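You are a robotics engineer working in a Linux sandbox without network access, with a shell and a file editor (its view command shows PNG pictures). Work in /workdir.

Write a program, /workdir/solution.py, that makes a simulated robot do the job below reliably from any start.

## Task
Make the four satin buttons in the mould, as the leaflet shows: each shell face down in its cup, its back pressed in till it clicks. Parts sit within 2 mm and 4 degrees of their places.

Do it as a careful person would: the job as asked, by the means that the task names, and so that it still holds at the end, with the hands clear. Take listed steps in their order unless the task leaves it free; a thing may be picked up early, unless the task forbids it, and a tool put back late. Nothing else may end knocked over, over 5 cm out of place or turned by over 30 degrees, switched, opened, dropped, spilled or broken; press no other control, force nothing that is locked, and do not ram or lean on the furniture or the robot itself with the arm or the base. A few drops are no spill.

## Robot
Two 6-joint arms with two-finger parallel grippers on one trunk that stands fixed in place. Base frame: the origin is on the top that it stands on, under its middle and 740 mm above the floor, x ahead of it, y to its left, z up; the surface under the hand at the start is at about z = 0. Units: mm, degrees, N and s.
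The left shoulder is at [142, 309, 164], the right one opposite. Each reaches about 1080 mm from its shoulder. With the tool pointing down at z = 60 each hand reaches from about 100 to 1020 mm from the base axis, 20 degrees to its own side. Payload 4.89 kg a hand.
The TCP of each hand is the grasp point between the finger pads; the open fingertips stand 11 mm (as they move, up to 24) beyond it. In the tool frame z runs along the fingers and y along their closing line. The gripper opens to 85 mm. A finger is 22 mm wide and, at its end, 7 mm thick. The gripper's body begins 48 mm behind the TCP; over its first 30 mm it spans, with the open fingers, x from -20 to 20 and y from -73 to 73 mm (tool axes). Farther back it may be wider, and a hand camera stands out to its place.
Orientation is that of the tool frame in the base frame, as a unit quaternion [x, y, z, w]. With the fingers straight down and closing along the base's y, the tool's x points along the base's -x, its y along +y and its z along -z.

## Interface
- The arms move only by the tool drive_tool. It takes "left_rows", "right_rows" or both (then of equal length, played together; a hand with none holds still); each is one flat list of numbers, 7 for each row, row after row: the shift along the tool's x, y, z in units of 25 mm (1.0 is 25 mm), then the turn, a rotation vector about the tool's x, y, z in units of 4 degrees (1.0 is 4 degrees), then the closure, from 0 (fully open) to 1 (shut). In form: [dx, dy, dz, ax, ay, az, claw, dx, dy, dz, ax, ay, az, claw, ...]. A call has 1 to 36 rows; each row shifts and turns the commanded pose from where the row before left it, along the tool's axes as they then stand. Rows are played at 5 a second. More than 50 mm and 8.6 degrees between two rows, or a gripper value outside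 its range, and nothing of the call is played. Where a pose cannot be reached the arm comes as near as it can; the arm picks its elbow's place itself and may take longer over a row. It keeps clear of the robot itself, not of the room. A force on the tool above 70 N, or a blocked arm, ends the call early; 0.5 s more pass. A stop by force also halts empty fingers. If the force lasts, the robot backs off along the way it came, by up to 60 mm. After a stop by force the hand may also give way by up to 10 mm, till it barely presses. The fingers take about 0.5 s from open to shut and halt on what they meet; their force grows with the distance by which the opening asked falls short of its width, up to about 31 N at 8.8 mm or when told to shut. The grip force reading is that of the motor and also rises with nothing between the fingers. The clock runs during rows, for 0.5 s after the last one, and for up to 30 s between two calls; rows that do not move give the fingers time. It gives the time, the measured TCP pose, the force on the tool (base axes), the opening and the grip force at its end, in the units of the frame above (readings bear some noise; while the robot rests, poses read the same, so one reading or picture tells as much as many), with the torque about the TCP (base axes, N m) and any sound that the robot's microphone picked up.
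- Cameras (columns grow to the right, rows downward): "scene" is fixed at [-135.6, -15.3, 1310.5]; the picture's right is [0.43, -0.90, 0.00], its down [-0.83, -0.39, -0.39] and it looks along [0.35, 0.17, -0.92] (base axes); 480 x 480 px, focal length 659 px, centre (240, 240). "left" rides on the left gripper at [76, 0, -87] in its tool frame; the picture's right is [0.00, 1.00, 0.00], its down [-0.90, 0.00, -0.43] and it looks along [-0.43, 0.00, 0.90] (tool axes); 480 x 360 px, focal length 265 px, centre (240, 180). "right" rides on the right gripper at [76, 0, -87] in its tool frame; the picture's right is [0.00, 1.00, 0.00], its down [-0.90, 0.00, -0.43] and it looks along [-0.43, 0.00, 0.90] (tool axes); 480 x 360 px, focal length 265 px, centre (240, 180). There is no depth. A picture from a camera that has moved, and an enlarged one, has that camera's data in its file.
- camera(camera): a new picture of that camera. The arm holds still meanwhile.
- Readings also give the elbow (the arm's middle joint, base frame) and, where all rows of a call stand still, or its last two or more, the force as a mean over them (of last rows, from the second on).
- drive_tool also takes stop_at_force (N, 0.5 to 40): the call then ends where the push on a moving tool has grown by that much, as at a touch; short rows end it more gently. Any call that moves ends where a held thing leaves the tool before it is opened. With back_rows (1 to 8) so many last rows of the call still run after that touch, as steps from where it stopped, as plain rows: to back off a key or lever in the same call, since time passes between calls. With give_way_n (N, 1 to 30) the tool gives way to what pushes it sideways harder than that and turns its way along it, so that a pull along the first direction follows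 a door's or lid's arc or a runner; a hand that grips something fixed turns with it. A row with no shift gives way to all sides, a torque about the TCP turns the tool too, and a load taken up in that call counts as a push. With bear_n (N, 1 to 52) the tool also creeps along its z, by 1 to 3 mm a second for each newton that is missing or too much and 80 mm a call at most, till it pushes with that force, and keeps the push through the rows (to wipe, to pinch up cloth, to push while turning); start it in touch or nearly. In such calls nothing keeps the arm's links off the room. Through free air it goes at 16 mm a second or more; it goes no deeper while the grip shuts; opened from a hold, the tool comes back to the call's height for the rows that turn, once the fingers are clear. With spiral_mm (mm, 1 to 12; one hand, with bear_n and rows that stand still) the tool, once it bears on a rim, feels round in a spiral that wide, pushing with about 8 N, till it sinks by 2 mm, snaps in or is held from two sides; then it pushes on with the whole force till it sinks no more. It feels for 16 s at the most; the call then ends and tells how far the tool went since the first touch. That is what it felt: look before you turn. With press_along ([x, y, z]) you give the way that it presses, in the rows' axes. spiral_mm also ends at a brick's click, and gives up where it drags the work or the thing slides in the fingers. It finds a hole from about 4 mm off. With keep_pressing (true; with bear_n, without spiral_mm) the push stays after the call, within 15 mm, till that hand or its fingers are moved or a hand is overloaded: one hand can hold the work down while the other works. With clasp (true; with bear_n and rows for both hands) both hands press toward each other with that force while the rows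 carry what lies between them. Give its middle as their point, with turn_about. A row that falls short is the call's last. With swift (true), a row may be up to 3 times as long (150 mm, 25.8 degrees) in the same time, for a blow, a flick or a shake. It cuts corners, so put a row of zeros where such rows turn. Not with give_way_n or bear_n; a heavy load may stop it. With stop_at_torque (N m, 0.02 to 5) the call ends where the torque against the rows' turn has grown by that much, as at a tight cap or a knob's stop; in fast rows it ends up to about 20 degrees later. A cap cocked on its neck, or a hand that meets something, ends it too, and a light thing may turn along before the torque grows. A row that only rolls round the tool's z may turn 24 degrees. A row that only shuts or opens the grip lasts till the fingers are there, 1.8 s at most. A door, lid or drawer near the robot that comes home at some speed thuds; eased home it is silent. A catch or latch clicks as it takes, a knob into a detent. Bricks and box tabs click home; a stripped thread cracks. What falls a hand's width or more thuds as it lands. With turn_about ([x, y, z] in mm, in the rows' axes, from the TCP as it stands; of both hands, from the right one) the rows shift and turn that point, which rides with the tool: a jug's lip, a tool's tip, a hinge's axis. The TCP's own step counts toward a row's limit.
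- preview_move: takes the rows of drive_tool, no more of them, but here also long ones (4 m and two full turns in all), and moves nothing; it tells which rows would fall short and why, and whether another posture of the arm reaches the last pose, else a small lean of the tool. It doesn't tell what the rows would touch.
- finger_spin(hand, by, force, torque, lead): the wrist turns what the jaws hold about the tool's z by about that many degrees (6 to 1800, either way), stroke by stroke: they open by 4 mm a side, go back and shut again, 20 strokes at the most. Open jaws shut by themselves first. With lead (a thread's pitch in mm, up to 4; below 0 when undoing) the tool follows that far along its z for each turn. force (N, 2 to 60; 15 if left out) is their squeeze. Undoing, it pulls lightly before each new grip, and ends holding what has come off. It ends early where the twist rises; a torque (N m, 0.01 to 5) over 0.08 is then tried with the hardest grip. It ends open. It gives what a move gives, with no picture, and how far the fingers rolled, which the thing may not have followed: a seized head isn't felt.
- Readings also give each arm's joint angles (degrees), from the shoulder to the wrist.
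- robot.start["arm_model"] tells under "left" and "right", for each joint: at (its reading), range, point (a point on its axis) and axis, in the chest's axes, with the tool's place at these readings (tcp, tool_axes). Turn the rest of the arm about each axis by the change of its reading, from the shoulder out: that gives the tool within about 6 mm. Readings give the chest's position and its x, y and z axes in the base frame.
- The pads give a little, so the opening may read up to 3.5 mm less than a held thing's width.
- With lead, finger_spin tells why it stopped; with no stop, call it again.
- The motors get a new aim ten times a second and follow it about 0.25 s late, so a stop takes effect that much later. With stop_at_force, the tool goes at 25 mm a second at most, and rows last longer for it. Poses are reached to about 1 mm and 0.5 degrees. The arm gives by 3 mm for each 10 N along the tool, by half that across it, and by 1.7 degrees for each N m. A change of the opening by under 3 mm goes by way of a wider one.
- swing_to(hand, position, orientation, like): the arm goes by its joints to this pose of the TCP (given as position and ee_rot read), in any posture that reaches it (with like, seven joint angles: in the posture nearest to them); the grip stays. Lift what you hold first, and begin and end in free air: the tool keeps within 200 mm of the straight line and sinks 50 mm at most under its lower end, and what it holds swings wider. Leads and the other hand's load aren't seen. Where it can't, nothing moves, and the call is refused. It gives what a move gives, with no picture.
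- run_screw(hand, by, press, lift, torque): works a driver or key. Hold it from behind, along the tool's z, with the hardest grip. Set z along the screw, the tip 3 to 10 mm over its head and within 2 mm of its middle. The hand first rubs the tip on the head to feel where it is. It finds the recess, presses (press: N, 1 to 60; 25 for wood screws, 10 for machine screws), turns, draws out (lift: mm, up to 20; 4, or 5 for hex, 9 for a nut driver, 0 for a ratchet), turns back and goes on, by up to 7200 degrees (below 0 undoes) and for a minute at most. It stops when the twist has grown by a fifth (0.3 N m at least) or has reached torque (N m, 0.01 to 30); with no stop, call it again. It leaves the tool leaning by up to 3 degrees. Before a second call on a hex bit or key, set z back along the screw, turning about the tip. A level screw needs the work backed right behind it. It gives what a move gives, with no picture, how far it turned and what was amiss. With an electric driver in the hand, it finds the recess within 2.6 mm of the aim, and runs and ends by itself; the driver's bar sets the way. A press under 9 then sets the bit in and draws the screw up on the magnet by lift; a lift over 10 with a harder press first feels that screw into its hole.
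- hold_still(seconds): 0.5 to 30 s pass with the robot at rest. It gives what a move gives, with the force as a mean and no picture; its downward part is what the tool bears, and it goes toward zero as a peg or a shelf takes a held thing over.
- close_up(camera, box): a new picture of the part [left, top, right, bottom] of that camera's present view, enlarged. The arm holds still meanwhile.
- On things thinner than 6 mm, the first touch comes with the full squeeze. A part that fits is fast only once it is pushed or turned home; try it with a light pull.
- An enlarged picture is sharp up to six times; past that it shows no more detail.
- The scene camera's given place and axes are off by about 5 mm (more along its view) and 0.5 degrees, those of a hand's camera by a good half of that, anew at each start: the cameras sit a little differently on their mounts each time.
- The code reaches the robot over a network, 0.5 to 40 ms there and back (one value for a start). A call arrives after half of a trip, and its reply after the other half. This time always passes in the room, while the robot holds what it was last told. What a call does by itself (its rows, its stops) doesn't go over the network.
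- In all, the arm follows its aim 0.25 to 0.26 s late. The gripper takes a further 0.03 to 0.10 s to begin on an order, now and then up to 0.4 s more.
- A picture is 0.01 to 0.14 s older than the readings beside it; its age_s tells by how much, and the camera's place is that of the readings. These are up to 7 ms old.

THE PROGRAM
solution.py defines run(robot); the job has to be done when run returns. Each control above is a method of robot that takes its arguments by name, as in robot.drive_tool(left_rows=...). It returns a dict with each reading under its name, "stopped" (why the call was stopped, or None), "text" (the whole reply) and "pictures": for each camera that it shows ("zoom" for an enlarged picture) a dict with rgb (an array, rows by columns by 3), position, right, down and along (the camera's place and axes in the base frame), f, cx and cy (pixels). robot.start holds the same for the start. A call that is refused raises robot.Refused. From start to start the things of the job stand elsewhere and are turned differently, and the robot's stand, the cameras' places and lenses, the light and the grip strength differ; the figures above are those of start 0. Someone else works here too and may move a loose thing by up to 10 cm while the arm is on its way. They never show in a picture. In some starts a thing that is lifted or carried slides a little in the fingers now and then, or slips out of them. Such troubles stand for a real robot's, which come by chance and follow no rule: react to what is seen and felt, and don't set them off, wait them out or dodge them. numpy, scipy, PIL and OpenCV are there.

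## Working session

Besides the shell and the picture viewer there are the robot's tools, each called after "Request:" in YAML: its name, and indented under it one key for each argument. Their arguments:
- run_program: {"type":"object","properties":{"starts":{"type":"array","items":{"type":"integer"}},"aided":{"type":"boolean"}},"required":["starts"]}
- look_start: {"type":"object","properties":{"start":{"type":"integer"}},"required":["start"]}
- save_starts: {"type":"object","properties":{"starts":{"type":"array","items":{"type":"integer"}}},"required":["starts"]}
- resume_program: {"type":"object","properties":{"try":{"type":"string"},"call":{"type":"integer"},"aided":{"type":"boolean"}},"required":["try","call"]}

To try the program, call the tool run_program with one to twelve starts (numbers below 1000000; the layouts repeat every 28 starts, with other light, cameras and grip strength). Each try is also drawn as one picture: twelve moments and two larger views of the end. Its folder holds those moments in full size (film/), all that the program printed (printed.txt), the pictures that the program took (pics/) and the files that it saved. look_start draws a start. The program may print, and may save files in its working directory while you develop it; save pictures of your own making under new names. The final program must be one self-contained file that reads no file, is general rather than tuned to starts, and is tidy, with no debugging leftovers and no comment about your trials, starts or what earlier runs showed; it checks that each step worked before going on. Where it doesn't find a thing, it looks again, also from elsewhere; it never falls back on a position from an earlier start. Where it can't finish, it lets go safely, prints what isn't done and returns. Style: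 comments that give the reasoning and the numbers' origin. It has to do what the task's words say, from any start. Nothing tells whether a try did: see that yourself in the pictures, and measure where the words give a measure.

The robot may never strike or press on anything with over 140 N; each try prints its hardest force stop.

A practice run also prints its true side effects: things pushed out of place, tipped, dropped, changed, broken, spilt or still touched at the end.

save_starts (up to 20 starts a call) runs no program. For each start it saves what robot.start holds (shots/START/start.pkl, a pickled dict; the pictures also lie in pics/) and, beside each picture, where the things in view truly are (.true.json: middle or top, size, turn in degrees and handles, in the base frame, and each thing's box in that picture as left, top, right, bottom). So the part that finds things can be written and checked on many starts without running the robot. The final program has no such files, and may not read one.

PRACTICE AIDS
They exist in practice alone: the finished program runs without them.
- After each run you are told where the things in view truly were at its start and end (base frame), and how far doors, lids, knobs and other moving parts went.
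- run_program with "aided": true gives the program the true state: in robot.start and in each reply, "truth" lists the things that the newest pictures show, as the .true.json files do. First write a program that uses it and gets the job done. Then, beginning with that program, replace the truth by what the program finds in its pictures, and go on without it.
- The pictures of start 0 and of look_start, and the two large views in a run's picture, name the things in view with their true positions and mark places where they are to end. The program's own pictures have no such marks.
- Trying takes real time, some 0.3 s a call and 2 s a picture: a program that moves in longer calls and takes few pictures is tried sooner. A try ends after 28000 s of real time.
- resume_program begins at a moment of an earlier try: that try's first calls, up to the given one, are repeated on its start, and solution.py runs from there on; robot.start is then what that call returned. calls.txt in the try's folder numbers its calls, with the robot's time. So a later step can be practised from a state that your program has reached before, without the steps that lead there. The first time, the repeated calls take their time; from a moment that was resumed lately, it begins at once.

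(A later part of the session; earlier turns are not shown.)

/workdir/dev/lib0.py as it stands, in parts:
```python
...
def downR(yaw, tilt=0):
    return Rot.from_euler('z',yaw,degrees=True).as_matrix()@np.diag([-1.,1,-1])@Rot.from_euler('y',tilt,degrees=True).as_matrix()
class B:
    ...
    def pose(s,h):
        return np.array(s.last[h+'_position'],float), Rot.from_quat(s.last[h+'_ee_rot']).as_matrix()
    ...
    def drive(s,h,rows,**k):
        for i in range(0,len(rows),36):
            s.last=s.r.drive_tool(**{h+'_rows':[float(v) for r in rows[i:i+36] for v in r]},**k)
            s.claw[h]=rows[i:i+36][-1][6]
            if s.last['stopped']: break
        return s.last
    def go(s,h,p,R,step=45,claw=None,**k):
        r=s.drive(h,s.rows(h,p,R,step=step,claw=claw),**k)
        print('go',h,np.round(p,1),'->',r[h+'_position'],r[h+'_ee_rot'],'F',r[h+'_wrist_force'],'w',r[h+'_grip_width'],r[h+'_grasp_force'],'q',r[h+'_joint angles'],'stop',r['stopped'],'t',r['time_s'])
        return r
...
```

Request:
run_program:
  starts: [6]

```text
start 6: the program ran to its end; ended at 75 s after 70 calls; force stops 0; side effects: none; picture: runs/006_start6/film.png
truly, at the start (base frame, mm): large satin button shell middle [222.0, 195.0, 6.0], turned -69.0 degrees; large satin button shell middle [199.0, 67.0, 6.0], turned 59.0 degrees; small satin button shell middle [238.0, 302.0, 6.0], turned 84.0 degrees; small satin button shell middle [380.0, 214.0, 6.0], turned 164.0 degrees; large button back middle [242.0, -62.0, 7.0], turned -44.0 degrees; large button back middle [348.0, 268.0, 7.0], turned -101.0 degrees; small button back middle [103.0, -31.0, 7.0], turned -93.0 degrees; small button back middle [347.0, -103.0, 7.0], turned -142.0 degrees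; leaflet middle [534.0, 30.0, 133.0], turned -84.0 degrees; white ostrich plume middle [378.0, 622.0, 6.0], turned 177.0 degrees; black ostrich plume middle [448.0, 622.0, 6.0], turned -178.0 degrees; black ostrich plume middle [526.0, 622.0, 6.0], turned 179.0 degrees; gold cuff button middle [595.0, 585.0, 6.0], turned 90.0 degrees
truly, at the end (base frame, mm): large satin button shell middle [222.0, 195.0, 6.0], turned -69.0 degrees; large satin button shell middle [199.0, 67.0, 6.0], turned 59.0 degrees; small satin button shell middle [238.0, 302.0, 6.0], turned 84.0 degrees; small satin button shell middle [380.0, 214.0, 6.0], turned 164.0 degrees; large button back middle [242.0, -62.0, 7.0], turned -44.0 degrees; large button back middle [348.0, 268.0, 7.0], turned -101.0 degrees; small button back middle [103.0, -31.0, 7.0], turned -93.0 degrees; small button back middle [347.0, -103.0, 7.0], turned -142.0 degrees; leaflet middle [534.0, 30.0, 133.0], turned -84.0 degrees; white ostrich plume middle [378.0, 622.0, 6.0], turned 177.0 degrees; black ostrich plume middle [448.0, 622.0, 6.0], turned -178.0 degrees; black ostrich plume middle [526.0, 622.0, 6.0], turned 179.0 degrees; gold cuff button middle [595.0, 585.0, 6.0], turned 90.0 degrees; flap template middle [300.0, -245.0, 11.0], turned -178.0 degrees; collar template middle [315.0, -350.0, 11.0], turned 2.0 degrees
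.7, 24.3] [0.0, 1.0, -0.001, -0.002] [0.4, -0.2, 0.1] 64.1
go right [ 160 -120   40] -> [160.8, -119.9, 40.4] [0.0, 1.0, 0.001, 0.002] F [-0.5, -0.2, -0.1] w 13.3 0.0 q [46.4, -8.6, 0.0, 149.0, 140.5, 90.1, 46.4] stop None t 64.9
grip 1.0 [160.9, -119.8, 40.4] F [0.2, -0.4, -0.4] w 0.0 14.9 stop None t 66.0
go right [ 160 -120   32] -> [159.3, -121.4, 32.6] [0.0, 1.0, 0.0, 0.001] F [0.1, -0.4, -0.2] w 0.0 14.9 q [46.4, -7.3, 0.0, 149.8, 142.6, 90.1, 46.4] stop None t 66.7
  hold [159.0, -121.3, 32.5] [0.0, 1.0, 0.001, 0.001] [-0.1, 0.3, 0.5] 67.7
go right [ 160 -120    5] -> [159.2, -120.3, 23.9] [0.0, 1.0, 0.0, 0.001] F [0.6, 1.2, 0.8] w 0.0 15.0 q [46.6, -5.3, 0.0, 150.4, 145.2, 90.1, 46.6] stop stopped in row 6 (right hand): the force on the tool changed by as much as was asked; the commanded pose now lies on the row's line, as far along as the tool got t 69.4
['time_s: 69.4', 'left_position: [408.3, 441.1, 242.4]']
  hold [159.1, -120.3, 23.9] [0.0, 1.0, 0.001, 0.001] [0.1, 0.8, 0.5] 70.4
go right [ 160 -120   40] -> [159.6, -120.1, 42.0] [0.0, 1.0, 0.001, 0.002] F [0.6, 0.1, -0.1] w 0.0 15.3 q [46.5, -9.1, 0.0, 149.0, 140.1, 90.0, 46.5] stop None t 71.1
time_s: 69.4
left_position: [408.3, 441.1, 242.4]
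left_ee_rot: [0.0, 1.0, 0.0, 0.0]
left_wrist_force: [-0.2, 0.2, 0.6]
left_moment: [0.03, 0.02, 0.0]
left_grip_width: 85.0
left_grasp_force: 0.1
left_joint angles: [-26.0, -22.6, 0.0, 123.2, 100.6, 90.0, -26.0]
left_elbow: [-84.3, 340.3, 556.7]
right_position: [159.2, -120.3, 23.9]
right_ee_rot: [0.0, 1.0, 0.0, 0.001]
right_wrist_force: [0.6, 1.2, 0.8]
right_moment: [0.01, 0.06, 0.03]
right_grip_width: 0.0
right_grasp_force: 15.0
right_joint angles: [46.6, -5.3, 0.0, 150.4, 145.2, 90.1, 46.6]
right_elbow: [28.4, -442.9, 587.9]
right joints allow a turn about the tool's z of: [120.0, -220.0]
chest position: [0.1, 0.0, 164.0]
chest axes: [[1.0, 0.0, 0.0], [0.0, 1.0, 0.0], [0.0, 0.0, 1.0]]
stopped in row 6 (right hand): the force on the tool changed by as much as was asked; the commanded pose now lies on the row's line, as far along as the tool got
go right [ 160 -120  100] -> [160.2, -119.4, 98.4] [0.0, 1.0, 0.001, -0.003] F [-0.9, 0.3, 0.8] w 0.0 15.1 q [46.3, -18.1, 0.0, 143.6, 125.3, 89.7, 46.3] stop None t 72.0
go right [300  80 100] -> [301.3, 79.9, 95.6] [0.0, 1.0, -0.005, -0.002] F [-1.1, -0.5, -0.3] w 0.0 15.4 q [50.4, 17.1, 0.0, 109.1, 125.7, 90.2, 50.4] stop None t 73.7
  hold [301.3, 79.5, 95.7] [0.001, 1.0, -0.003, 0.0] [-0.8, -0.1, -0.2] 74.7
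```

```bash
cd /workdir; cut -c1-300 runs/006*/printed.txt
```

```text
go right [300   0 330] -> [297.9, -1.6, 336.3] [0.0, 1.0, 0.0, 0.002] F [-0.2, 0.1, 0.1] w 85.0 0.0 q [44.3, -4.0, 0.0, 95.5, 91.6, 90.1, 44.3] stop None t 1.9
  hold [298.0, -1.6, 336.3] [0.0, 1.0, 0.0, 0.001] [0.1, -0.4, -0.5] 2.9
  hold [298.1, -1.6, 336.3] [0.0, 1.0, 0.0, 0.001] [-0.6, 0.8, 0.3] 3.9
  hold [298.0, -1.6, 336.3] [0.0, 1.0, 0.0, 0.001] [-0.1, 0.0, -0.8] 4.9
go right [ 160 -120  100] -> [159.1, -115.4, 95.4] [0.0, 1.0, 0.0, 0.001] F [0.1, 0.0, -0.5] w 85.0 0.3 q [47.3, -17.0, 0.0, 143.5, 126.6, 90.1, 47.3] stop None t 6.8
  hold [159.1, -115.3, 95.6] [0.0, 1.0, 0.0, 0.0] [0.1, -0.2, 0.5] 7.8
  hold [159.1, -115.3, 95.6] [0.0, 1.0, 0.0, 0.001] [-0.5, 0.6, 0.5] 8.8
go right [ 160 -120   60] -> [163.8, -120.5, 57.4] [0.0, 1.0, -0.001, -0.005] F [0.1, 0.2, 0.8] w 85.0 0.0 q [45.6, -11.6, 0.0, 147.2, 135.1, 89.7, 45.6] stop None t 9.5
  hold [163.3, -120.4, 57.6] [0.0, 1.0, 0.0, -0.004] [-1.0, 0.0, 0.1] 10.5
  hold [163.3, -120.4, 57.6] [0.0, 1.0, 0.0, -0.004] [0.1, -0.7, -0.1] 11.5
[163.3, -120.4, 57.6]
  hold [163.3, -120.4, 57.6] [0.0, 1.0, 0.0, -0.004] [0.4, 0.2, 0.2] 13.2
[161.8, -122.3, 58.7]
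  hold [161.8, -122.3, 58.7] [0.0, 1.0, 0.0, -0.004] [-0.6, 0.0, 0.5] 15.0
[161.8, -122.3, 58.8]
  hold [161.8, -122.3, 58.7] [0.0, 1.0, 0.0, -0.004] [1.0, -0.3, 0.7] 16.7
[161.8, -122.3, 58.7]
  hold [161.8, -122.3, 58.8] [0.0, 1.0, 0.0, -0.004] [0.4, 0.4, 0.3] 18.8
grip 0 [161.8, -122.3, 58.7] F [-1.9, -0.3, 0.7] w 85.0 0.0 stop None t 19.7
go right [ 160 -120   32] -> [158.5, -121.1, 32.1] [0.0, 1.0, -0.001, 0.001] F [0.3, 0.8, 0.8] w 85.0 0.0 q [46.6, -7.2, 0.0, 149.8, 142.6, 90.1, 46.6] stop None t 20.4
  hold [158.7, -120.9, 32.2] [0.0, 1.0, 0.0, 0.001] [0.5, -0.6, 0.1] 21.4
go right [ 160 -120    5] -> [159.3, -119.5, 10.8] [0.0, 1.0, 0.0, 0.0] F [-0.9, 0.1, 0.0] w 85.0 0.4 q [46.7, -2.1, 0.0, 151.0, 149.0, 90.0, 46.7] stop stopped in row 13 (right hand): the force on the tool changed by as much as was asked; the commanded pose now lies on the row's line, as far along 
['time_s: 24.6', 'left_position: [408.3, 441.1, 242.4]']
  hold [159.3, -119.6, 10.8] [0.0, 1.0, 0.0, 0.0] [-0.1, 0.1, -0.4] 25.6
go right [ 160 -120   40] -> [160.5, -119.3, 40.3] [0.0, 1.0, 0.001, 0.001] F [-0.3, 0.2, 0.8] w 85.0 0.2 q [46.5, -8.6, 0.0, 148.9, 140.5, 90.0, 46.5] stop None t 26.3
grip 0.3 [161.4, -119.0, 40.4] F [-1.1, -0.2, -0.3] w 60.2 0.0 stop None t 27.4
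go right [ 160 -120   32] -> [161.8, -120.0, 31.6] [0.0, 1.0, 0.001, 0.001] F [-0.7, 0.3, 0.3] w 60.2 0.1 q [46.3, -6.8, 0.0, 149.6, 142.9, 90.0, 46.2] stop None t 28.1
  hold [161.6, -120.1, 31.6] [0.0, 1.0, 0.001, 0.001] [0.2, 1.0, 0.0] 29.1
go right [ 160 -120    5] -> [158.0, -120.6, 18.9] [0.0, 1.0, 0.0, 0.0] F [0.3, 0.1, -0.4] w 60.2 0.1 q [46.7, -4.2, 0.0, 150.8, 146.6, 90.0, 46.7] stop stopped in row 9 (right hand): the force on the tool changed by as much as was asked; the commanded pose now lies on the row's line, as far along a
['time_s: 31.4', 'left_position: [408.3, 441.1, 242.4]']
  hold [158.0, -120.6, 18.9] [0.0, 1.0, 0.001, 0.001] [0.7, -0.1, 0.2] 32.4
go right [ 160 -120   40] -> [159.4, -119.4, 40.3] [0.0, 1.0, -0.003, -0.003] F [0.3, 0.1, 0.4] w 60.2 0.2 q [46.7, -8.4, 0.0, 148.7, 139.9, 90.0, 46.6] stop None t 33.1
grip 0.45 [159.2, -119.4, 40.1] F [0.3, 0.6, 0.5] w 47.2 0.0 stop None t 34.2
go right [ 160 -120   32] -> [159.8, -119.2, 32.8] [0.0, 1.0, 0.002, 0.002] F [0.3, -0.3, 0.0] w 47.2 0.0 q [46.6, -7.0, 0.0, 149.7, 142.9, 90.0, 46.6] stop None t 35.0
  hold [159.6, -119.4, 32.8] [0.0, 1.0, 0.003, 0.002] [-1.3, -0.1, 0.2] 36.0
go right [ 160 -120    5] -> [160.3, -121.0, 21.3] [0.0, 1.0, 0.002, 0.001] F [0.0, -0.5, 1.6] w 47.2 0.0 q [46.3, -4.8, 0.0, 150.6, 146.1, 90.0, 46.3] stop stopped in row 7 (right hand): the force on the tool changed by as much as was asked; the commanded pose now lies on the row's line, as far alo
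['time_s: 37.8', 'left_position: [408.4, 441.0, 242.4]']
  hold [160.3, -121.0, 21.3] [0.0, 1.0, 0.002, 0.002] [0.5, -0.4, 1.9] 38.8
go right [ 160 -120   40] -> [160.4, -119.1, 40.0] [0.0, 1.0, -0.002, -0.003] F [-0.1, -0.3, -0.1] w 47.2 0.0 q [46.6, -8.3, 0.0, 148.6, 140.0, 90.0, 46.6] stop None t 39.5
grip 0.55 [160.2, -119.2, 40.1] F [0.4, -0.4, -0.4] w 38.2 0.1 stop None t 40.9
go right [ 160 -120   32] -> [160.4, -121.0, 31.9] [0.0, 1.0, 0.002, 0.001] F [0.0, 0.4, 0.7] w 38.2 0.0 q [46.3, -7.2, 0.0, 149.9, 143.0, 90.0, 46.2] stop None t 41.6
  hold [160.4, -121.3, 31.7] [-0.001, 1.0, 0.002, 0.001] [0.3, -0.2, -0.1] 42.6
go right [ 160 -120    5] -> [160.7, -120.4, 22.8] [-0.001, 1.0, -0.003, 0.002] F [0.2, 0.3, 0.1] w 38.2 0.2 q [46.6, -4.8, 0.0, 150.1, 145.2, 90.3, 46.5] stop stopped in row 7 (right hand): the force on the tool changed by as much as was asked; the commanded pose now lies on the row's line, as far 
['time_s: 44.4', 'left_position: [408.4, 441.1, 242.4]']
  hold [160.7, -120.4, 22.8] [0.0, 1.0, -0.003, 0.002] [0.3, -0.3, 0.5] 45.4
go right [ 160 -120   40] -> [159.7, -120.7, 39.8] [0.0, 1.0, 0.002, -0.004] F [0.4, -0.5, 0.4] w 38.2 0.1 q [46.1, -8.8, 0.0, 149.1, 140.2, 89.6, 46.1] stop None t 46.1
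grip 0.65 [159.7, -120.6, 39.9] F [-0.1, -0.9, -0.7] w 29.9 0.1 stop None t 47.2
go right [ 160 -120   32] -> [161.1, -121.2, 32.4] [0.0, 1.0, 0.002, 0.001] F [-0.9, 0.0, 0.3] w 29.9 0.1 q [46.1, -7.2, 0.0, 149.8, 142.8, 89.9, 46.0] stop None t 47.9
  hold [161.0, -121.2, 32.5] [0.0, 1.0, 0.002, 0.001] [0.1, -1.5, 0.6] 48.9
go right [ 160 -120    5] -> [161.2, -119.9, 23.7] [0.0, 1.0, -0.002, 0.001] F [-0.4, 1.0, 0.5] w 29.9 0.1 q [46.5, -4.9, 0.0, 150.0, 145.1, 90.3, 46.5] stop stopped in row 6 (right hand): the force on the tool changed by as much as was asked; the commanded pose now lies on the row's line, as far al
['time_s: 50.6', 'left_position: [408.4, 441.1, 242.4]']
  hold [161.2, -119.9, 23.7] [0.0, 1.0, -0.003, 0.002] [0.4, -0.1, 0.1] 51.6
go right [ 160 -120   40] -> [158.6, -120.6, 40.3] [0.0, 1.0, 0.003, 0.001] F [0.3, 0.2, 0.3] w 29.9 0.0 q [46.5, -9.0, 0.0, 149.3, 140.6, 89.9, 46.5] stop None t 52.4
grip 0.75 [158.7, -120.6, 40.1] F [0.0, -0.1, 0.6] w 21.3 0.1 stop None t 53.5
go right [ 160 -120   32] -> [160.2, -120.5, 32.4] [0.0, 1.0, -0.002, -0.002] F [-0.3, 0.5, 0.3] w 21.3 0.0 q [46.4, -7.0, 0.0, 149.5, 142.2, 89.9, 46.3] stop None t 54.2
  hold [160.2, -120.5, 32.5] [0.0, 1.0, -0.001, -0.002] [0.4, 0.0, 0.4] 55.2
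go right [ 160 -120    5] -> [160.2, -119.0, 24.0] [0.0, 1.0, -0.001, -0.002] F [-0.9, 0.4, 0.7] w 21.3 0.2 q [46.5, -5.0, 0.0, 149.9, 144.7, 89.9, 46.5] stop stopped in row 6 (right hand): the force on the tool changed by as much as was asked; the commanded pose now lies on the row's line, as far a
['time_s: 57.0', 'left_position: [408.4, 441.0, 242.4]']
  hold [160.2, -119.0, 24.0] [0.0, 1.0, -0.001, -0.002] [1.0, -0.4, 0.8] 58.0
go right [ 160 -120   40] -> [160.1, -120.8, 39.9] [0.0, 1.0, 0.0, 0.003] F [-0.8, -0.8, -0.8] w 21.3 0.0 q [46.6, -8.6, 0.0, 149.1, 140.7, 90.2, 46.6] stop None t 58.7
grip 0.85 [159.9, -120.1, 39.9] F [0.2, 0.4, 1.1] w 13.3 0.0 stop None t 59.8
go right [ 160 -120   32] -> [161.4, -119.6, 32.0] [0.0, 1.0, -0.001, -0.002] F [0.7, -0.3, -0.2] w 13.3 0.1 q [46.3, -6.7, 0.0, 149.4, 142.4, 89.9, 46.3] stop None t 60.5
  hold [161.4, -119.6, 32.0] [0.0, 1.0, -0.001, -0.002] [-0.2, -0.7, 0.7] 61.5
go right [ 160 -120    5] -> [160.0, -119.7, 24.3] [0.0, 1.0, -0.001, -0.002] F [0.2, -0.9, -0.3] w 13.3 0.0 q [46.5, -5.1, 0.0, 150.0, 144.6, 89.9, 46.5] stop stopped in row 6 (right hand): the force on the tool changed by as much as was asked; the commanded pose now lies on the row's line, as far 
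['time_s: 63.1', 'left_position: [408.4, 441.1, 242.4]']
  hold [160.1, -119.7, 24.3] [0.0, 1.0, -0.001, -0.002] [0.4, -0.2, 0.1] 64.1
go right [ 160 -120   40] -> [160.8, -119.9, 40.4] [0.0, 1.0, 0.001, 0.002] F [-0.5, -0.2, -0.1] w 13.3 0.0 q [46.4, -8.6, 0.0, 149.0, 140.5, 90.1, 46.4] stop None t 64.9
grip 1.0 [160.9, -119.8, 40.4] F [0.2, -0.4, -0.4] w 0.0 14.9 stop None t 66.0
go right [ 160 -120   32] -> [159.3, -121.4, 32.6] [0.0, 1.0, 0.0, 0.001] F [0.1, -0.4, -0.2] w 0.0 14.9 q [46.4, -7.3, 0.0, 149.8, 142.6, 90.1, 46.4] stop None t 66.7
  hold [159.0, -121.3, 32.5] [0.0, 1.0, 0.001, 0.001] [-0.1, 0.3, 0.5] 67.7
go right [ 160 -120    5] -> [159.2, -120.3, 23.9] [0.0, 1.0, 0.0, 0.001] F [0.6, 1.2, 0.8] w 0.0 15.0 q [46.6, -5.3, 0.0, 150.4, 145.2, 90.1, 46.6] stop stopped in row 6 (right hand): the force on the tool changed by as much as was asked; the commanded pose now lies on the row's line, as far along 
['time_s: 69.4', 'left_position: [408.3, 441.1, 242.4]']
  hold [159.1, -120.3, 23.9] [0.0, 1.0, 0.001, 0.001] [0.1, 0.8, 0.5] 70.4
go right [ 160 -120   40] -> [159.6, -120.1, 42.0] [0.0, 1.0, 0.001, 0.002] F [0.6, 0.1, -0.1] w 0.0 15.3 q [46.5, -9.1, 0.0, 149.0, 140.1, 90.0, 46.5] stop None t 71.1
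time_s: 69.4
left_position: [408.3, 441.1, 242.4]
left_ee_rot: [0.0, 1.0, 0.0, 0.0]
left_wrist_force: [-0.2, 0.2, 0.6]
left_moment: [0.03, 0.02, 0.0]
left_grip_width: 85.0
left_grasp_force: 0.1
left_joint angles: [-26.0, -22.6, 0.0, 123.2, 100.6, 90.0, -26.0]
left_elbow: [-84.3, 340.3, 556.7]
right_position: [159.2, -120.3, 23.9]
right_ee_rot: [0.0, 1.0, 0.0, 0.001]
right_wrist_force: [0.6, 1.2, 0.8]
right_moment: [0.01, 0.06, 0.03]
right_grip_width: 0.0
right_grasp_force: 15.0
right_joint angles: [46.6, -5.3, 0.0, 150.4, 145.2, 90.1, 46.6]
right_elbow: [28.4, -442.9, 587.9]
right joints allow a turn about the tool's z of: [120.0, -220.0]
chest position: [0.1, 0.0, 164.0]
chest axes: [[1.0, 0.0, 0.0], [0.0, 1.0, 0.0], [0.0, 0.0, 1.0]]
stopped in row 6 (right hand): the force on the tool changed by as much as was asked; the commanded pose now lies on the row's line, as far along as the tool got
go right [ 160 -120  100] -> [160.2, -119.4, 98.4] [0.0, 1.0, 0.001, -0.003] F [-0.9, 0.3, 0.8] w 0.0 15.1 q [46.3, -18.1, 0.0, 143.6, 125.3, 89.7, 46.3] stop None t 72.0
go right [300  80 100] -> [301.3, 79.9, 95.6] [0.0, 1.0, -0.005, -0.002] F [-1.1, -0.5, -0.3] w 0.0 15.4 q [50.4, 17.1, 0.0, 109.1, 125.7, 90.2, 50.4] stop None t 73.7
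  hold [301.3, 79.5, 95.7] [0.001, 1.0, -0.003, 0.0] [-0.8, -0.1, -0.2] 74.7
```

```bash
cd /workdir; cat > dev/e3.py <<'E'
def run(robot):
    import pickle
    b=B(robot)
    h='right'
    log=[]
    rng=np.random.default_rng(0)
    b.go(h,[300,0,330],downR(0))
    b.go(h,[280,80,120],downR(0))
    def mv(tag,d,n=1,pad=0,**k):
        p0,R0=b.pose(h)
        rows=[list(R0.T@np.array(d)/25/n)+[0,0,0,0]]*n+[[0]*7]*pad
        r=b.drive(h,rows,**k)
        p1,R1=b.pose(h)
        log.append((tag,np.array(d),p0,p1,R0,R1,r[h+'_joint angles']))
        print(tag,np.round(d,2),'moved',np.round(p1-p0,1),'err',np.round(p1-p0-d,1),'rot',np.round(Rot.from_matrix(R1@downR(0).T).as_rotvec(degrees=True),2))
    for s in [0.3,0.6,1,2,5,20]:
        for i in range(6):
            d=rng.normal(size=3); d*=s/np.linalg.norm(d)
            mv(f's{s}',d); mv(f's{s}',-d)
    for i in range(8): mv('x',[0.4,0,0])
    for i in range(8): mv('y',[0,0.4,0])
    for i in range(8): mv('z',[0,0,-0.4])
    for i in range(6): mv('slow',[0,0,10*(-1)**i],n=10)
    for i in range(6): mv('pad',[0,0,10*(-1)**i],n=1,pad=5)
    for i in range(6): mv('force',[0,0,10*(-1)**i],n=2,stop_at_force=5)
    for i in range(6): mv('forcef',[1*(-1)**i,0,0],n=2,stop_at_force=5)
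    for i in range(6): mv('give',[0,0,10*(-1)**i],n=2,give_way_n=5)
    pickle.dump(log,open('log.pkl','wb'))
E
cat dev/lib0.py dev/e3.py > solution.py
```

```text
(no output)
```

Request:
run_program:
  starts: [6]
  aided: true

```text
start 6: the program ran to its end; ended at 114 s after 128 calls; force stops 0; side effects: none; picture: runs/007_start6/film.png
truly, at the start (base frame, mm): large satin button shell middle [222.0, 195.0, 6.0], turned -69.0 degrees; large satin button shell middle [199.0, 67.0, 6.0], turned 59.0 degrees; small satin button shell middle [238.0, 302.0, 6.0], turned 84.0 degrees; small satin button shell middle [380.0, 214.0, 6.0], turned 164.0 degrees; large button back middle [242.0, -62.0, 7.0], turned -44.0 degrees; large button back middle [348.0, 268.0, 7.0], turned -101.0 degrees; small button back middle [103.0, -31.0, 7.0], turned -93.0 degrees; small button back middle [347.0, -103.0, 7.0], turned -142.0 degrees; leaflet middle [534.0, 30.0, 133.0], turned -84.0 degrees; white ostrich plume middle [378.0, 622.0, 6.0], turned 177.0 degrees; black ostrich plume middle [448.0, 622.0, 6.0], turned -178.0 degrees; black ostrich plume middle [526.0, 622.0, 6.0], turned 179.0 degrees; gold cuff button middle [595.0, 585.0, 6.0], turned 90.0 degrees
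truly, at the end (base frame, mm): large satin button shell middle [222.0, 195.0, 6.0], turned -69.0 degrees; large satin button shell middle [199.0, 67.0, 6.0], turned 59.0 degrees; small satin button shell middle [238.0, 302.0, 6.0], turned 84.0 degrees; small satin button shell middle [380.0, 214.0, 6.0], turned 164.0 degrees; large button back middle [242.0, -62.0, 7.0], turned -44.0 degrees; large button back middle [348.0, 268.0, 7.0], turned -101.0 degrees; small button back middle [103.0, -31.0, 7.0], turned -93.0 degrees; small button back middle [347.0, -103.0, 7.0], turned -142.0 degrees; leaflet middle [534.0, 30.0, 133.0], turned -84.0 degrees; white ostrich plume middle [378.0, 622.0, 6.0], turned 177.0 degrees; black ostrich plume middle [448.0, 622.0, 6.0], turned -178.0 degrees; black ostrich plume middle [526.0, 622.0, 6.0], turned 179.0 degrees; gold cuff button middle [595.0, 585.0, 6.0], turned 90.0 degrees; flap template middle [300.0, -245.0, 11.0], turned -178.0 degrees; collar template middle [315.0, -350.0, 11.0], turned 2.0 degrees
0.  -0.1] err [0.1 0.  0.3] rot [0.11 0.23 0.  ]
slow [ 0  0 10] moved [ 1.  -0.2  8. ] err [ 1.  -0.2 -2. ] rot [0.11 0.23 0.  ]
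slow [  0   0 -10] moved [-0.5  0.9 -9.6] err [-0.5  0.9  0.4] rot [0.11 0.23 0.  ]
slow [ 0  0 10] moved [ 0.3 -0.6 10.2] err [ 0.3 -0.6  0.2] rot [0.11 0.23 0.  ]
slow [  0   0 -10] moved [ 0.4  0.  -9.2] err [0.4 0.  0.8] rot [0.11 0.23 0.  ]
slow [ 0  0 10] moved [-0.9  0.8  9.2] err [-0.9  0.8 -0.8] rot [0.11 0.23 0.  ]
slow [  0   0 -10] moved [ 0.4 -0.5 -9.3] err [ 0.4 -0.5  0.7] rot [0.11 0.23 0.  ]
pad [ 0  0 10] moved [0.2 0.2 9.9] err [ 0.2  0.2 -0.1] rot [0.11 0.23 0.  ]
pad [  0   0 -10] moved [  0.2  -0.8 -10.2] err [ 0.2 -0.8 -0.2] rot [0.11 0.23 0.  ]
pad [ 0  0 10] moved [-2.2 -0.3 11.3] err [-2.2 -0.3  1.3] rot [0.11 0.23 0.  ]
pad [  0   0 -10] moved [ -0.1  -0.6 -10.6] err [-0.1 -0.6 -0.6] rot [0.11 0.23 0.  ]
pad [ 0  0 10] moved [ 1.1 -0.3 10.1] err [ 1.1 -0.3  0.1] rot [0.11 0.23 0.  ]
pad [  0   0 -10] moved [-0.4  0.6 -9.5] err [-0.4  0.6  0.5] rot [0.11 0.23 0.  ]
force [ 0  0 10] moved [0.5 1.1 8.8] err [ 0.5  1.1 -1.2] rot [0.11 0.23 0.  ]
force [  0   0 -10] moved [ 1.3 -0.8 -9.8] err [ 1.3 -0.8  0.2] rot [0.11 0.23 0.  ]
force [ 0  0 10] moved [ 0.1  0.8 10.2] err [0.1 0.8 0.2] rot [0.11 0.23 0.  ]
force [  0   0 -10] moved [-0.2 -0.1 -9.5] err [-0.2 -0.1  0.5] rot [0.11 0.23 0.  ]
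force [ 0  0 10] moved [-0.3 -1.6  9.8] err [-0.3 -1.6 -0.2] rot [0.11 0.23 0.  ]
force [  0   0 -10] moved [-0.1  0.9 -9.8] err [-0.1  0.9  0.2] rot [0.11 0.23 0.  ]
forcef [1 0 0] moved [ 1.   0.3 -1.3] err [ 0.   0.3 -1.3] rot [0.11 0.23 0.  ]
forcef [-1  0  0] moved [-1.2  0.7  0. ] err [-0.2  0.7  0. ] rot [0.11 0.23 0.  ]
forcef [1 0 0] moved [ 0.   0.  -0.1] err [-1.   0.  -0.1] rot [0.11 0.23 0.  ]
forcef [-1  0  0] moved [0.  0.  0.1] err [1.  0.  0.1] rot [0.11 0.23 0.  ]
forcef [1 0 0] moved [ 0.3 -0.6  0.4] err [-0.7 -0.6  0.4] rot [0.11 0.23 0.  ]
forcef [-1  0  0] moved [0.  0.1 0. ] err [1.  0.1 0. ] rot [0.11 0.23 0.  ]
give [ 0  0 10] moved [-0.5  0.1  9.6] err [-0.5  0.1 -0.4] rot [0.11 0.23 0.  ]
give [  0   0 -10] moved [ 0.  -0.2 -9.7] err [ 0.  -0.2  0.3] rot [0.11 0.23 0.  ]
give [ 0  0 10] moved [0.4 0.6 9.5] err [ 0.4  0.6 -0.5] rot [0.11 0.23 0.  ]
give [  0   0 -10] moved [ 0.1 -0.1 -9.8] err [ 0.1 -0.1  0.2] rot [0.11 0.23 0.  ]
give [ 0  0 10] moved [ 0.1 -0.1  9.8] err [ 0.1 -0.1 -0.2] rot [0.11 0.23 0.  ]
give [  0   0 -10] moved [ -0.2  -0.4 -10.4] err [-0.2 -0.4 -0.4] rot [0.11 0.23 0.  ]
```

```bash
cd /workdir; cut -c1-200 runs/007*/printed.txt | head -100; ls runs/007*
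```

```text
go right [300   0 330] -> [297.9, -1.6, 336.3] [0.0, 1.0, 0.0, 0.002] F [-0.2, 0.1, 0.1] w 85.0 0.0 q [44.3, -4.0, 0.0, 95.5, 91.6, 90.1, 44.3] stop None t 1.9
go right [280  80 120] -> [280.5, 81.4, 115.6] [0.0, 1.0, -0.001, -0.003] F [-0.8, 1.0, 1.0] w 85.0 0.0 q [52.0, 14.4, 0.0, 109.3, 123.5, 89.9, 52.1] stop None t 3.6
s0.3 [ 0.06 -0.06  0.29] moved [1.1 0.2 0.2] err [ 1.   0.3 -0.1] rot [0.11 0.23 0.  ]
s0.3 [-0.06  0.06 -0.29] moved [ 0.2 -0.3 -1.2] err [ 0.3 -0.4 -0.9] rot [0.11 0.23 0.  ]
s0.3 [ 0.05 -0.25  0.17] moved [0.  0.  0.1] err [-0.   0.2 -0.1] rot [0.11 0.23 0.  ]
s0.3 [-0.05  0.25 -0.17] moved [0. 0. 0.] err [ 0.  -0.2  0.2] rot [0.11 0.23 0.  ]
s0.3 [ 0.22  0.16 -0.12] moved [0. 0. 0.] err [-0.2 -0.2  0.1] rot [0.11 0.23 0.  ]
s0.3 [-0.22 -0.16  0.12] moved [-1.2  0.  -1.1] err [-1.   0.2 -1.2] rot [0.11 0.23 0.  ]
s0.3 [-0.27 -0.13  0.01] moved [0.1 0.  0.1] err [0.4 0.1 0.1] rot [0.11 0.23 0.  ]
s0.3 [ 0.27  0.13 -0.01] moved [ 0.   0.  -0.1] err [-0.3 -0.1 -0.1] rot [0.11 0.23 0.  ]
s0.3 [-0.26 -0.02 -0.14] moved [0. 0. 0.] err [0.3 0.  0.1] rot [0.11 0.23 0.  ]
s0.3 [0.26 0.02 0.14] moved [0.5 0.5 0.6] err [0.2 0.5 0.5] rot [0.11 0.23 0.  ]
s0.3 [-0.23 -0.17 -0.1 ] moved [1.  0.  0.1] err [1.2 0.2 0.2] rot [0.11 0.23 0.  ]
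s0.3 [0.23 0.17 0.1 ] moved [-0.1  0.1 -0.1] err [-0.3 -0.1 -0.2] rot [0.11 0.23 0.  ]
s0.6 [ 0.22  0.55 -0.07] moved [-0.1  1.2 -0.1] err [-0.3  0.6 -0. ] rot [0.11 0.23 0.  ]
s0.6 [-0.22 -0.55  0.07] moved [-1.1 -1.1  0. ] err [-0.9 -0.5 -0.1] rot [0.11 0.23 0.  ]
s0.6 [ 0.53 -0.26  0.14] moved [ 0.1 -0.2  0.7] err [-0.4  0.1  0.6] rot [0.11 0.23 0.  ]
s0.6 [-0.53  0.26 -0.14] moved [0. 0. 0.] err [ 0.5 -0.3  0.1] rot [0.11 0.23 0.  ]
s0.6 [ 0.46  0.05 -0.38] moved [ 0.3  0.3 -1. ] err [-0.2  0.3 -0.6] rot [0.11 0.23 0.  ]
s0.6 [-0.46 -0.05  0.38] moved [-0.1 -0.3  1.1] err [ 0.4 -0.3  0.7] rot [0.11 0.23 0.  ]
s0.6 [-0.53 -0.26  0.13] moved [0. 0. 0.] err [ 0.5  0.3 -0.1] rot [0.11 0.23 0.  ]
s0.6 [ 0.53  0.26 -0.13] moved [-0.6  0.  -1. ] err [-1.1 -0.3 -0.9] rot [0.11 0.23 0.  ]
s0.6 [-0.58 -0.12 -0.09] moved [-0.3 -0.9 -0.1] err [ 0.3 -0.8 -0. ] rot [0.11 0.23 0.  ]
s0.6 [0.58 0.12 0.09] moved [ 0.  -0.1 -0.1] err [-0.6 -0.2 -0.2] rot [0.11 0.23 0.  ]
s0.6 [0.48 0.19 0.31] moved [1.4 0.4 1.1] err [0.9 0.2 0.8] rot [0.11 0.23 0.  ]
s0.6 [-0.48 -0.19 -0.31] moved [ 0.  -0.1 -1.3] err [ 0.5  0.1 -1. ] rot [0.11 0.23 0.  ]
s1 [-0.64 -0.13  0.76] moved [-1.6 -0.4  1.9] err [-1.  -0.3  1.1] rot [0.11 0.23 0.  ]
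s1 [ 0.64  0.13 -0.76] moved [ 0.2 -0.1 -1.2] err [-0.4 -0.2 -0.4] rot [0.11 0.23 0.  ]
s1 [ 0.6  -0.51  0.61] moved [ 1.  -0.5  0.2] err [ 0.4  0.  -0.4] rot [0.11 0.23 0.  ]
s1 [-0.6   0.51 -0.61] moved [-0.2  0.8 -0.3] err [0.4 0.3 0.3] rot [0.11 0.23 0.  ]
s1 [0.85 0.49 0.17] moved [ 0.8  1.  -0.2] err [-0.1  0.5 -0.4] rot [0.11 0.23 0.  ]
s1 [-0.85 -0.49 -0.17] moved [-1. -1.  0.] err [-0.1 -0.5  0.2] rot [0.11 0.23 0.  ]
s1 [-0.13  0.59  0.8 ] moved [0.2 0.9 0.9] err [0.3 0.3 0.1] rot [0.11 0.23 0.  ]
s1 [ 0.13 -0.59 -0.8 ] moved [ 1.  -0.8  0. ] err [ 0.9 -0.2  0.8] rot [0.11 0.23 0.  ]
s1 [0.8  0.58 0.16] moved [1.  1.1 0.2] err [0.2 0.5 0. ] rot [0.11 0.23 0.  ]
s1 [-0.8  -0.58 -0.16] moved [-2.1  0.  -0.2] err [-1.3  0.6 -0. ] rot [0.11 0.23 0.  ]
s1 [-0.88 -0.    0.48] moved [-1.  -1.3  0.1] err [-0.1 -1.3 -0.4] rot [0.11 0.23 0.  ]
s1 [ 0.88  0.   -0.48] moved [ 1.2  0.2 -0.2] err [0.3 0.2 0.3] rot [0.11 0.23 0.  ]
s2 [-1.82  0.56  0.61] moved [-2.5  0.6  0.9] err [-0.7  0.   0.3] rot [0.11 0.23 0.  ]
s2 [ 1.82 -0.56 -0.61] moved [ 2.2 -0.8 -1.1] err [ 0.4 -0.2 -0.5] rot [0.11 0.23 0.  ]
s2 [ 0.91 -1.55 -0.87] moved [ 1.1 -0.9  0.2] err [0.2 0.7 1.1] rot [0.11 0.23 0.  ]
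s2 [-0.91  1.55  0.87] moved [-1.2  1.   0.8] err [-0.3 -0.6 -0.1] rot [0.11 0.23 0.  ]
s2 [-0.41 -1.09  1.62] moved [-0.7 -1.6  1.7] err [-0.3 -0.5  0.1] rot [0.23 0.23 0.  ]
s2 [ 0.41  1.09 -1.62] moved [ 0.4  1.7 -1.8] err [-0.   0.6 -0.2] rot [0.11 0.23 0.  ]
s2 [-1.53  1.01 -0.8 ] moved [-1.1  0.8 -1.1] err [ 0.4 -0.2 -0.3] rot [0.11 0.23 0.  ]
s2 [ 1.53 -1.01  0.8 ] moved [1.  0.2 1.1] err [-0.5  1.2  0.3] rot [0.11 0.23 0.  ]
s2 [1.47 1.22 0.59] moved [1.5 1.  0.9] err [ 0.  -0.2  0.3] rot [0.11 0.23 0.  ]
s2 [-1.47 -1.22 -0.59] moved [-1.1 -1.1  0. ] err [0.4 0.1 0.6] rot [0.11 0.23 0.  ]
s2 [-1.91  0.05  0.59] moved [-2.1 -0.2 -0.2] err [-0.2 -0.2 -0.8] rot [0.11 0.23 0.  ]
s2 [ 1.91 -0.05 -0.59] moved [ 2.3  0.2 -1.1] err [ 0.4  0.2 -0.5] rot [0.11 0.23 0.  ]
s5 [ 2.31 -1.42  4.2 ] moved [ 3.  -1.   4.3] err [0.7 0.4 0.1] rot [0.23 0.23 0.  ]
s5 [-2.31  1.42 -4.2 ] moved [-2.6  0.3 -4.8] err [-0.3 -1.1 -0.6] rot [0.11 0.23 0.  ]
s5 [-3.78 -1.89  2.67] moved [-3.8 -1.4  2.8] err [-0.   0.5  0.1] rot [0.23 0.23 0.  ]
s5 [ 3.78  1.89 -2.67] moved [ 2.8  1.1 -2.3] err [-1.  -0.8  0.4] rot [0.11 0.23 0.  ]
s5 [0.12 4.98 0.47] moved [0.2 5.6 0.1] err [ 0.1  0.6 -0.4] rot [0.11 0.23 0.  ]
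s5 [-0.12 -4.98 -0.47] moved [-0.7 -5.3  0.6] err [-0.6 -0.3  1.1] rot [0.23 0.23 0.  ]
s5 [-2.4  -1.43 -4.14] moved [-2.1 -1.2 -4. ] err [0.3 0.2 0.1] rot [0.11 0.23 0.  ]
s5 [2.4  1.43 4.14] moved [2.5 1.1 3.8] err [ 0.1 -0.3 -0.3] rot [0.11 0.23 0.  ]
s5 [-4.15  2.05  1.89] moved [-3.3  0.5  2.3] err [ 0.9 -1.5  0.4] rot [0.11 0.23 0.  ]
s5 [ 4.15 -2.05 -1.89] moved [ 4.5 -1.  -3. ] err [ 0.3  1.  -1.1] rot [0.11 0.34 0.  ]
s5 [ 2.87 -1.67  3.74] moved [ 2.2 -0.5  3.2] err [-0.7  1.2 -0.5] rot [0.11 0.23 0.  ]
s5 [-2.87  1.67 -3.74] moved [-3.   1.2 -2.7] err [-0.1 -0.5  1. ] rot [0.11 0.23 0.  ]
s20 [-3.47 18.99 -5.22] moved [-2.3 19.8 -6.5] err [ 1.2  0.8 -1.3] rot [0.   0.23 0.  ]
s20 [  3.47 -18.99   5.22] moved [  2.8 -18.1   3.9] err [-0.7  0.9 -1.3] rot [0.23 0.23 0.  ]
s20 [-11.39   3.87  15.98] moved [-11.6   4.1  17.9] err [-0.2  0.2  1.9] rot [0.23 0.11 0.  ]
s20 [ 11.39  -3.87 -15.98] moved [ 11.7  -5.5 -16.3] err [ 0.3 -1.6 -0.3] rot [0.11 0.34 0.  ]
s20 [  2.19  -7.95 -18.22] moved [  1.3  -8.5 -17. ] err [-0.9 -0.5  1.2] rot [0.23 0.23 0.  ]
s20 [-2.19  7.95 18.22] moved [-2.4  8.2 17. ] err [-0.2  0.2 -1.2] rot [0.11 0.23 0.  ]
s20 [-15.68   5.62  11.07] moved [-15.9   5.8  12.1] err [-0.2  0.2  1. ] rot [0.11 0.11 0.  ]
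s20 [ 15.68  -5.62 -11.07] moved [ 16.3  -5.6 -11.9] err [ 0.6  0.  -0.8] rot [0.11 0.34 0.  ]
s20 [ -2.36 -15.41  12.53] moved [ -2.2 -16.6  13.2] err [ 0.2 -1.2  0.7] rot [0.23 0.23 0.  ]
s20 [  2.36  15.41 -12.53] moved [  2.8  16.1 -12.1] err [0.4 0.7 0.4] rot [0.   0.23 0.  ]
s20 [-16.09  -8.96   7.8 ] moved [-16.2  -8.8   8.7] err [-0.1  0.2  0.9] rot [0.23 0.11 0.  ]
s20 [16.09  8.96 -7.8 ] moved [16.2 10.6 -9.4] err [ 0.1  1.6 -1.6] rot [0.   0.34 0.  ]
x [0.4 0.  0. ] moved [ 0.  -0.9 -0.1] err [-0.4 -0.9 -0.1] rot [0.11 0.23 0.  ]
x [0.4 0.  0. ] moved [0. 0. 0.] err [-0.4  0.   0. ] rot [0.11 0.23 0.  ]
x [0.4 0.  0. ] moved [0. 0. 0.] err [-0.4  0.   0. ] rot [0.11 0.23 0.  ]
x [0.4 0.  0. ] moved [ 1.   0.  -1.3] err [ 0.6  0.  -1.3] rot [0.11 0.23 0.  ]
x [0.4 0.  0. ] moved [ 0.8 -0.7  1.2] err [ 0.4 -0.7  1.2] rot [0.11 0.23 0.  ]
x [0.4 0.  0. ] moved [-0.2  0.1 -0.1] err [-0.6  0.1 -0.1] rot [0.11 0.23 0.  ]
x [0.4 0.  0. ] moved [0. 0. 0.] err [-0.4  0.   0. ] rot [0.11 0.23 0.  ]
x [0.4 0.  0. ] moved [1.  0.1 0.1] err [0.6 0.1 0.1] rot [0.11 0.23 0.  ]
y [0.  0.4 0. ] moved [-1.1  1.4 -0.1] err [-1.1  1.  -0.1] rot [0.11 0.23 0.  ]
y [0.  0.4 0. ] moved [ 1.1 -0.1 -1. ] err [ 1.1 -0.5 -1. ] rot [0.11 0.23 0.  ]
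y [0.  0.4 0. ] moved [-0.2  0.9  0.8] err [-0.2  0.5  0.8] rot [0.11 0.23 0.  ]
y [0.  0.4 0. ] moved [ 0.1 -0.3 -0.2] err [ 0.1 -0.7 -0.2] rot [0.11 0.23 0.  ]
y [0.  0.4 0. ] moved [0. 0. 0.] err [ 0.  -0.4  0. ] rot [0.11 0.23 0.  ]
y [0.  0.4 0. ] moved [-0.2  0.9  0. ] err [-0.2  0.5  0. ] rot [0.11 0.23 0.  ]
y [0.  0.4 0. ] moved [ 0.  -0.1 -0.1] err [ 0.  -0.5 -0.1] rot [0.11 0.23 0.  ]
y [0.  0.4 0. ] moved [0. 0. 0.] err [ 0.  -0.4  0. ] rot [0.11 0.23 0.  ]
z [ 0.   0.  -0.4] moved [0. 0. 0.] err [0.  0.  0.4] rot [0.11 0.23 0.  ]
z [ 0.   0.  -0.4] moved [-0.3  1.3 -1. ] err [-0.3  1.3 -0.6] rot [0.11 0.23 0.  ]
z [ 0.   0.  -0.4] moved [ 0.3 -1.2  0. ] err [ 0.3 -1.2  0.4] rot [0.11 0.23 0.  ]
z [ 0.   0.  -0.4] moved [-1.  -0.2 -0.1] err [-1.  -0.2  0.3] rot [0.11 0.23 0.  ]
z [ 0.   0.  -0.4] moved [0.1 0.  0.1] err [0.1 0.  0.5] rot [0.11 0.23 0.  ]
z [ 0.   0.  -0.4] moved [ 0.9  0.2 -1. ] err [ 0.9  0.2 -0.6] rot [0.11 0.23 0.  ]
z [ 0.   0.  -0.4] moved [-0.1  0.   0.1] err [-0.1  0.   0.5] rot [0.11 0.23 0.  ]
z [ 0.   0.  -0.4] moved [ 0.1  0.  -0.1] err [0.1 0.  0.3] rot [0.11 0.23 0.  ]
slow [ 0  0 10] moved [ 1.  -0.2  8. ] err [ 1.  -0.2 -2. ] rot [0.11 0.23 0.  ]
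slow [  0   0 -10] moved [-0.5  0.9 -9.6] err [-0.5  0.9  0.4] rot [0.11 0.23 0.  ]
calls.txt
film
film.png
log.pkl
pics
printed.txt
solution.py
```

```bash
cd /workdir; python3 - <<'E'
import pickle,numpy as np
L=pickle.load(open('runs/007_start6/log.pkl','rb'))
c=L[0][2].copy()
np.set_printoptions(precision=1,suppress=True)
E=[]
for i,(t,d,p0,p1,R0,R1,q) in enumerate(L):
    c=c+d; E.append(p1-c)
    if i<36 or 72<=i<100: print(t,c,p1,p1-c)
E=np.array(E)
for k in range(0,len(E),12): print(k,E[k:k+12].mean(0),E[k:k+12].std(0).round(2))
E
```

```text
s0.3 [280.6  81.3 115.9] [281.6  81.6 115.8] [ 1.   0.3 -0.1]
s0.3 [280.5  81.4 115.6] [281.8  81.3 114.6] [ 1.3 -0.1 -1. ]
s0.3 [280.5  81.2 115.8] [281.8  81.3 114.7] [ 1.3  0.1 -1.1]
s0.3 [280.5  81.4 115.6] [281.8  81.3 114.7] [ 1.3 -0.1 -0.9]
s0.3 [280.7  81.6 115.5] [281.8  81.3 114.7] [ 1.1 -0.3 -0.8]
s0.3 [280.5  81.4 115.6] [280.6  81.3 113.6] [ 0.1 -0.1 -2. ]
s0.3 [280.2  81.3 115.6] [280.7  81.3 113.7] [ 0.5  0.  -1.9]
s0.3 [280.5  81.4 115.6] [280.7  81.3 113.6] [ 0.2 -0.1 -2. ]
s0.3 [280.2  81.4 115.5] [280.7  81.3 113.6] [ 0.5 -0.1 -1.9]
s0.3 [280.5  81.4 115.6] [281.2  81.8 114.2] [ 0.7  0.4 -1.4]
s0.3 [280.3  81.2 115.5] [282.2  81.8 114.3] [ 1.9  0.6 -1.2]
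s0.3 [280.5  81.4 115.6] [282.1  81.9 114.2] [ 1.6  0.5 -1.4]
s0.6 [280.7  82.  115.5] [282.   83.1 114.1] [ 1.3  1.1 -1.4]
s0.6 [280.5  81.4 115.6] [280.9  82.  114.1] [ 0.4  0.6 -1.5]
s0.6 [281.   81.1 115.7] [281.   81.8 114.8] [-0.   0.7 -0.9]
s0.6 [280.5  81.4 115.6] [281.   81.8 114.8] [ 0.5  0.4 -0.8]
s0.6 [281.   81.4 115.2] [281.3  82.1 113.8] [ 0.3  0.7 -1.4]
s0.6 [280.5  81.4 115.6] [281.2  81.8 114.9] [ 0.7  0.4 -0.7]
s0.6 [280.   81.1 115.7] [281.2  81.8 114.9] [ 1.2  0.7 -0.8]
s0.6 [280.5  81.4 115.6] [280.6  81.8 113.9] [ 0.1  0.4 -1.7]
s0.6 [279.9  81.3 115.5] [280.3  80.9 113.8] [ 0.4 -0.4 -1.7]
s0.6 [280.5  81.4 115.6] [280.3  80.8 113.7] [-0.2 -0.6 -1.9]
s0.6 [281.   81.6 115.9] [281.7  81.2 114.8] [ 0.7 -0.4 -1.1]
s0.6 [280.5  81.4 115.6] [281.7  81.1 113.5] [ 1.2 -0.3 -2.1]
s1 [279.9  81.3 116.4] [280.1  80.7 115.4] [ 0.2 -0.6 -1. ]
s1 [280.5  81.4 115.6] [280.3  80.6 114.2] [-0.2 -0.8 -1.4]
s1 [281.1  80.9 116.2] [281.3  80.1 114.4] [ 0.2 -0.8 -1.8]
s1 [280.5  81.4 115.6] [281.1  80.9 114.1] [ 0.6 -0.5 -1.5]
s1 [281.4  81.9 115.8] [281.9  81.9 113.9] [ 0.5  0.  -1.9]
s1 [280.5  81.4 115.6] [280.9  80.9 113.9] [ 0.4 -0.5 -1.7]
s1 [280.4  82.  116.4] [281.1  81.8 114.8] [ 0.7 -0.2 -1.6]
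s1 [280.5  81.4 115.6] [282.1  81.  114.8] [ 1.6 -0.4 -0.8]
s1 [281.3  82.  115.8] [283.1  82.1 115. ] [ 1.8  0.1 -0.8]
s1 [280.5  81.4 115.6] [281.   82.1 114.8] [ 0.5  0.7 -0.8]
s1 [279.6  81.4 116.1] [280.   80.8 114.9] [ 0.4 -0.6 -1.2]
s1 [280.5  81.4 115.6] [281.2  81.  114.7] [ 0.7 -0.4 -0.9]
x [280.9  81.4 115.6] [281.2  81.9 114.8] [ 0.3  0.5 -0.8]
x [281.3  81.4 115.6] [281.2  81.9 114.8] [-0.1  0.5 -0.8]
x [281.7  81.4 115.6] [281.2  81.9 114.8] [-0.5  0.5 -0.8]
x [282.1  81.4 115.6] [282.2  81.9 113.5] [ 0.1  0.5 -2.1]
x [282.5  81.4 115.6] [283.   81.2 114.7] [ 0.5 -0.2 -0.9]
x [282.9  81.4 115.6] [282.8  81.3 114.6] [-0.1 -0.1 -1. ]
x [283.3  81.4 115.6] [282.8  81.3 114.6] [-0.5 -0.1 -1. ]
x [283.7  81.4 115.6] [283.8  81.4 114.7] [ 0.1  0.  -0.9]
y [283.7  81.8 115.6] [282.7  82.8 114.6] [-1.  1. -1.]
y [283.7  82.2 115.6] [283.8  82.7 113.6] [ 0.1  0.5 -2. ]
y [283.7  82.6 115.6] [283.6  83.6 114.4] [-0.1  1.  -1.2]
y [283.7  83.  115.6] [283.7  83.3 114.2] [ 0.   0.3 -1.4]
y [283.7  83.4 115.6] [283.7  83.3 114.2] [ 0.  -0.1 -1.4]
y [283.7  83.8 115.6] [283.5  84.2 114.2] [-0.2  0.4 -1.4]
y [283.7  84.2 115.6] [283.5  84.1 114.1] [-0.2 -0.1 -1.5]
y [283.7  84.6 115.6] [283.5  84.1 114.1] [-0.2 -0.5 -1.5]
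z [283.7  84.6 115.2] [283.5  84.1 114.1] [-0.2 -0.5 -1.1]
z [283.7  84.6 114.8] [283.2  85.4 113.1] [-0.5  0.8 -1.7]
z [283.7  84.6 114.4] [283.5  84.2 113.1] [-0.2 -0.4 -1.3]
z [283.7  84.6 114. ] [282.5  84.  113. ] [-1.2 -0.6 -1. ]
z [283.7  84.6 113.6] [282.6  84.  113.1] [-1.1 -0.6 -0.5]
z [283.7  84.6 113.2] [283.5  84.2 112.1] [-0.2 -0.4 -1.1]
z [283.7  84.6 112.8] [283.4  84.2 112.2] [-0.3 -0.4 -0.6]
z [283.7  84.6 112.4] [283.5  84.2 112.1] [-0.2 -0.4 -0.3]
slow [283.7  84.6 122.4] [284.5  84.  120.1] [ 0.8 -0.6 -2.3]
slow [283.7  84.6 112.4] [284.   84.9 110.5] [ 0.3  0.3 -1.9]
slow [283.7  84.6 122.4] [284.3  84.3 120.7] [ 0.6 -0.3 -1.7]
slow [283.7  84.6 112.4] [284.7  84.3 111.5] [ 1.  -0.3 -0.9]
0 [ 1.   0.1 -1.3] [0.5 0.3 0.6]
12 [ 0.6  0.3 -1.3] [0.5 0.5 0.5]
24 [ 0.6 -0.3 -1.3] [0.5 0.4 0.4]
36 [ 0.2 -0.1 -0.2] [0.2 0.5 0.4]
48 [ 0.3 -0.2 -0.5] [0.6 0.7 0.5]
60 [ 0.4  0.3 -0.8] [0.5 0.9 0.9]
72 [-0.1  0.4 -1.2] [0.4 0.4 0.4]
84 [-0.4 -0.2 -1.1] [0.4 0.4 0.4]
96 [ 0.1 -0.5 -1.1] [0.8 0.7 0.7]
108 [ 0.5 -0.4 -1.1] [0.5 0.5 0.5]
120 [ 0.5 -0.2 -1.7] [0.2 0.2 0.3]
```

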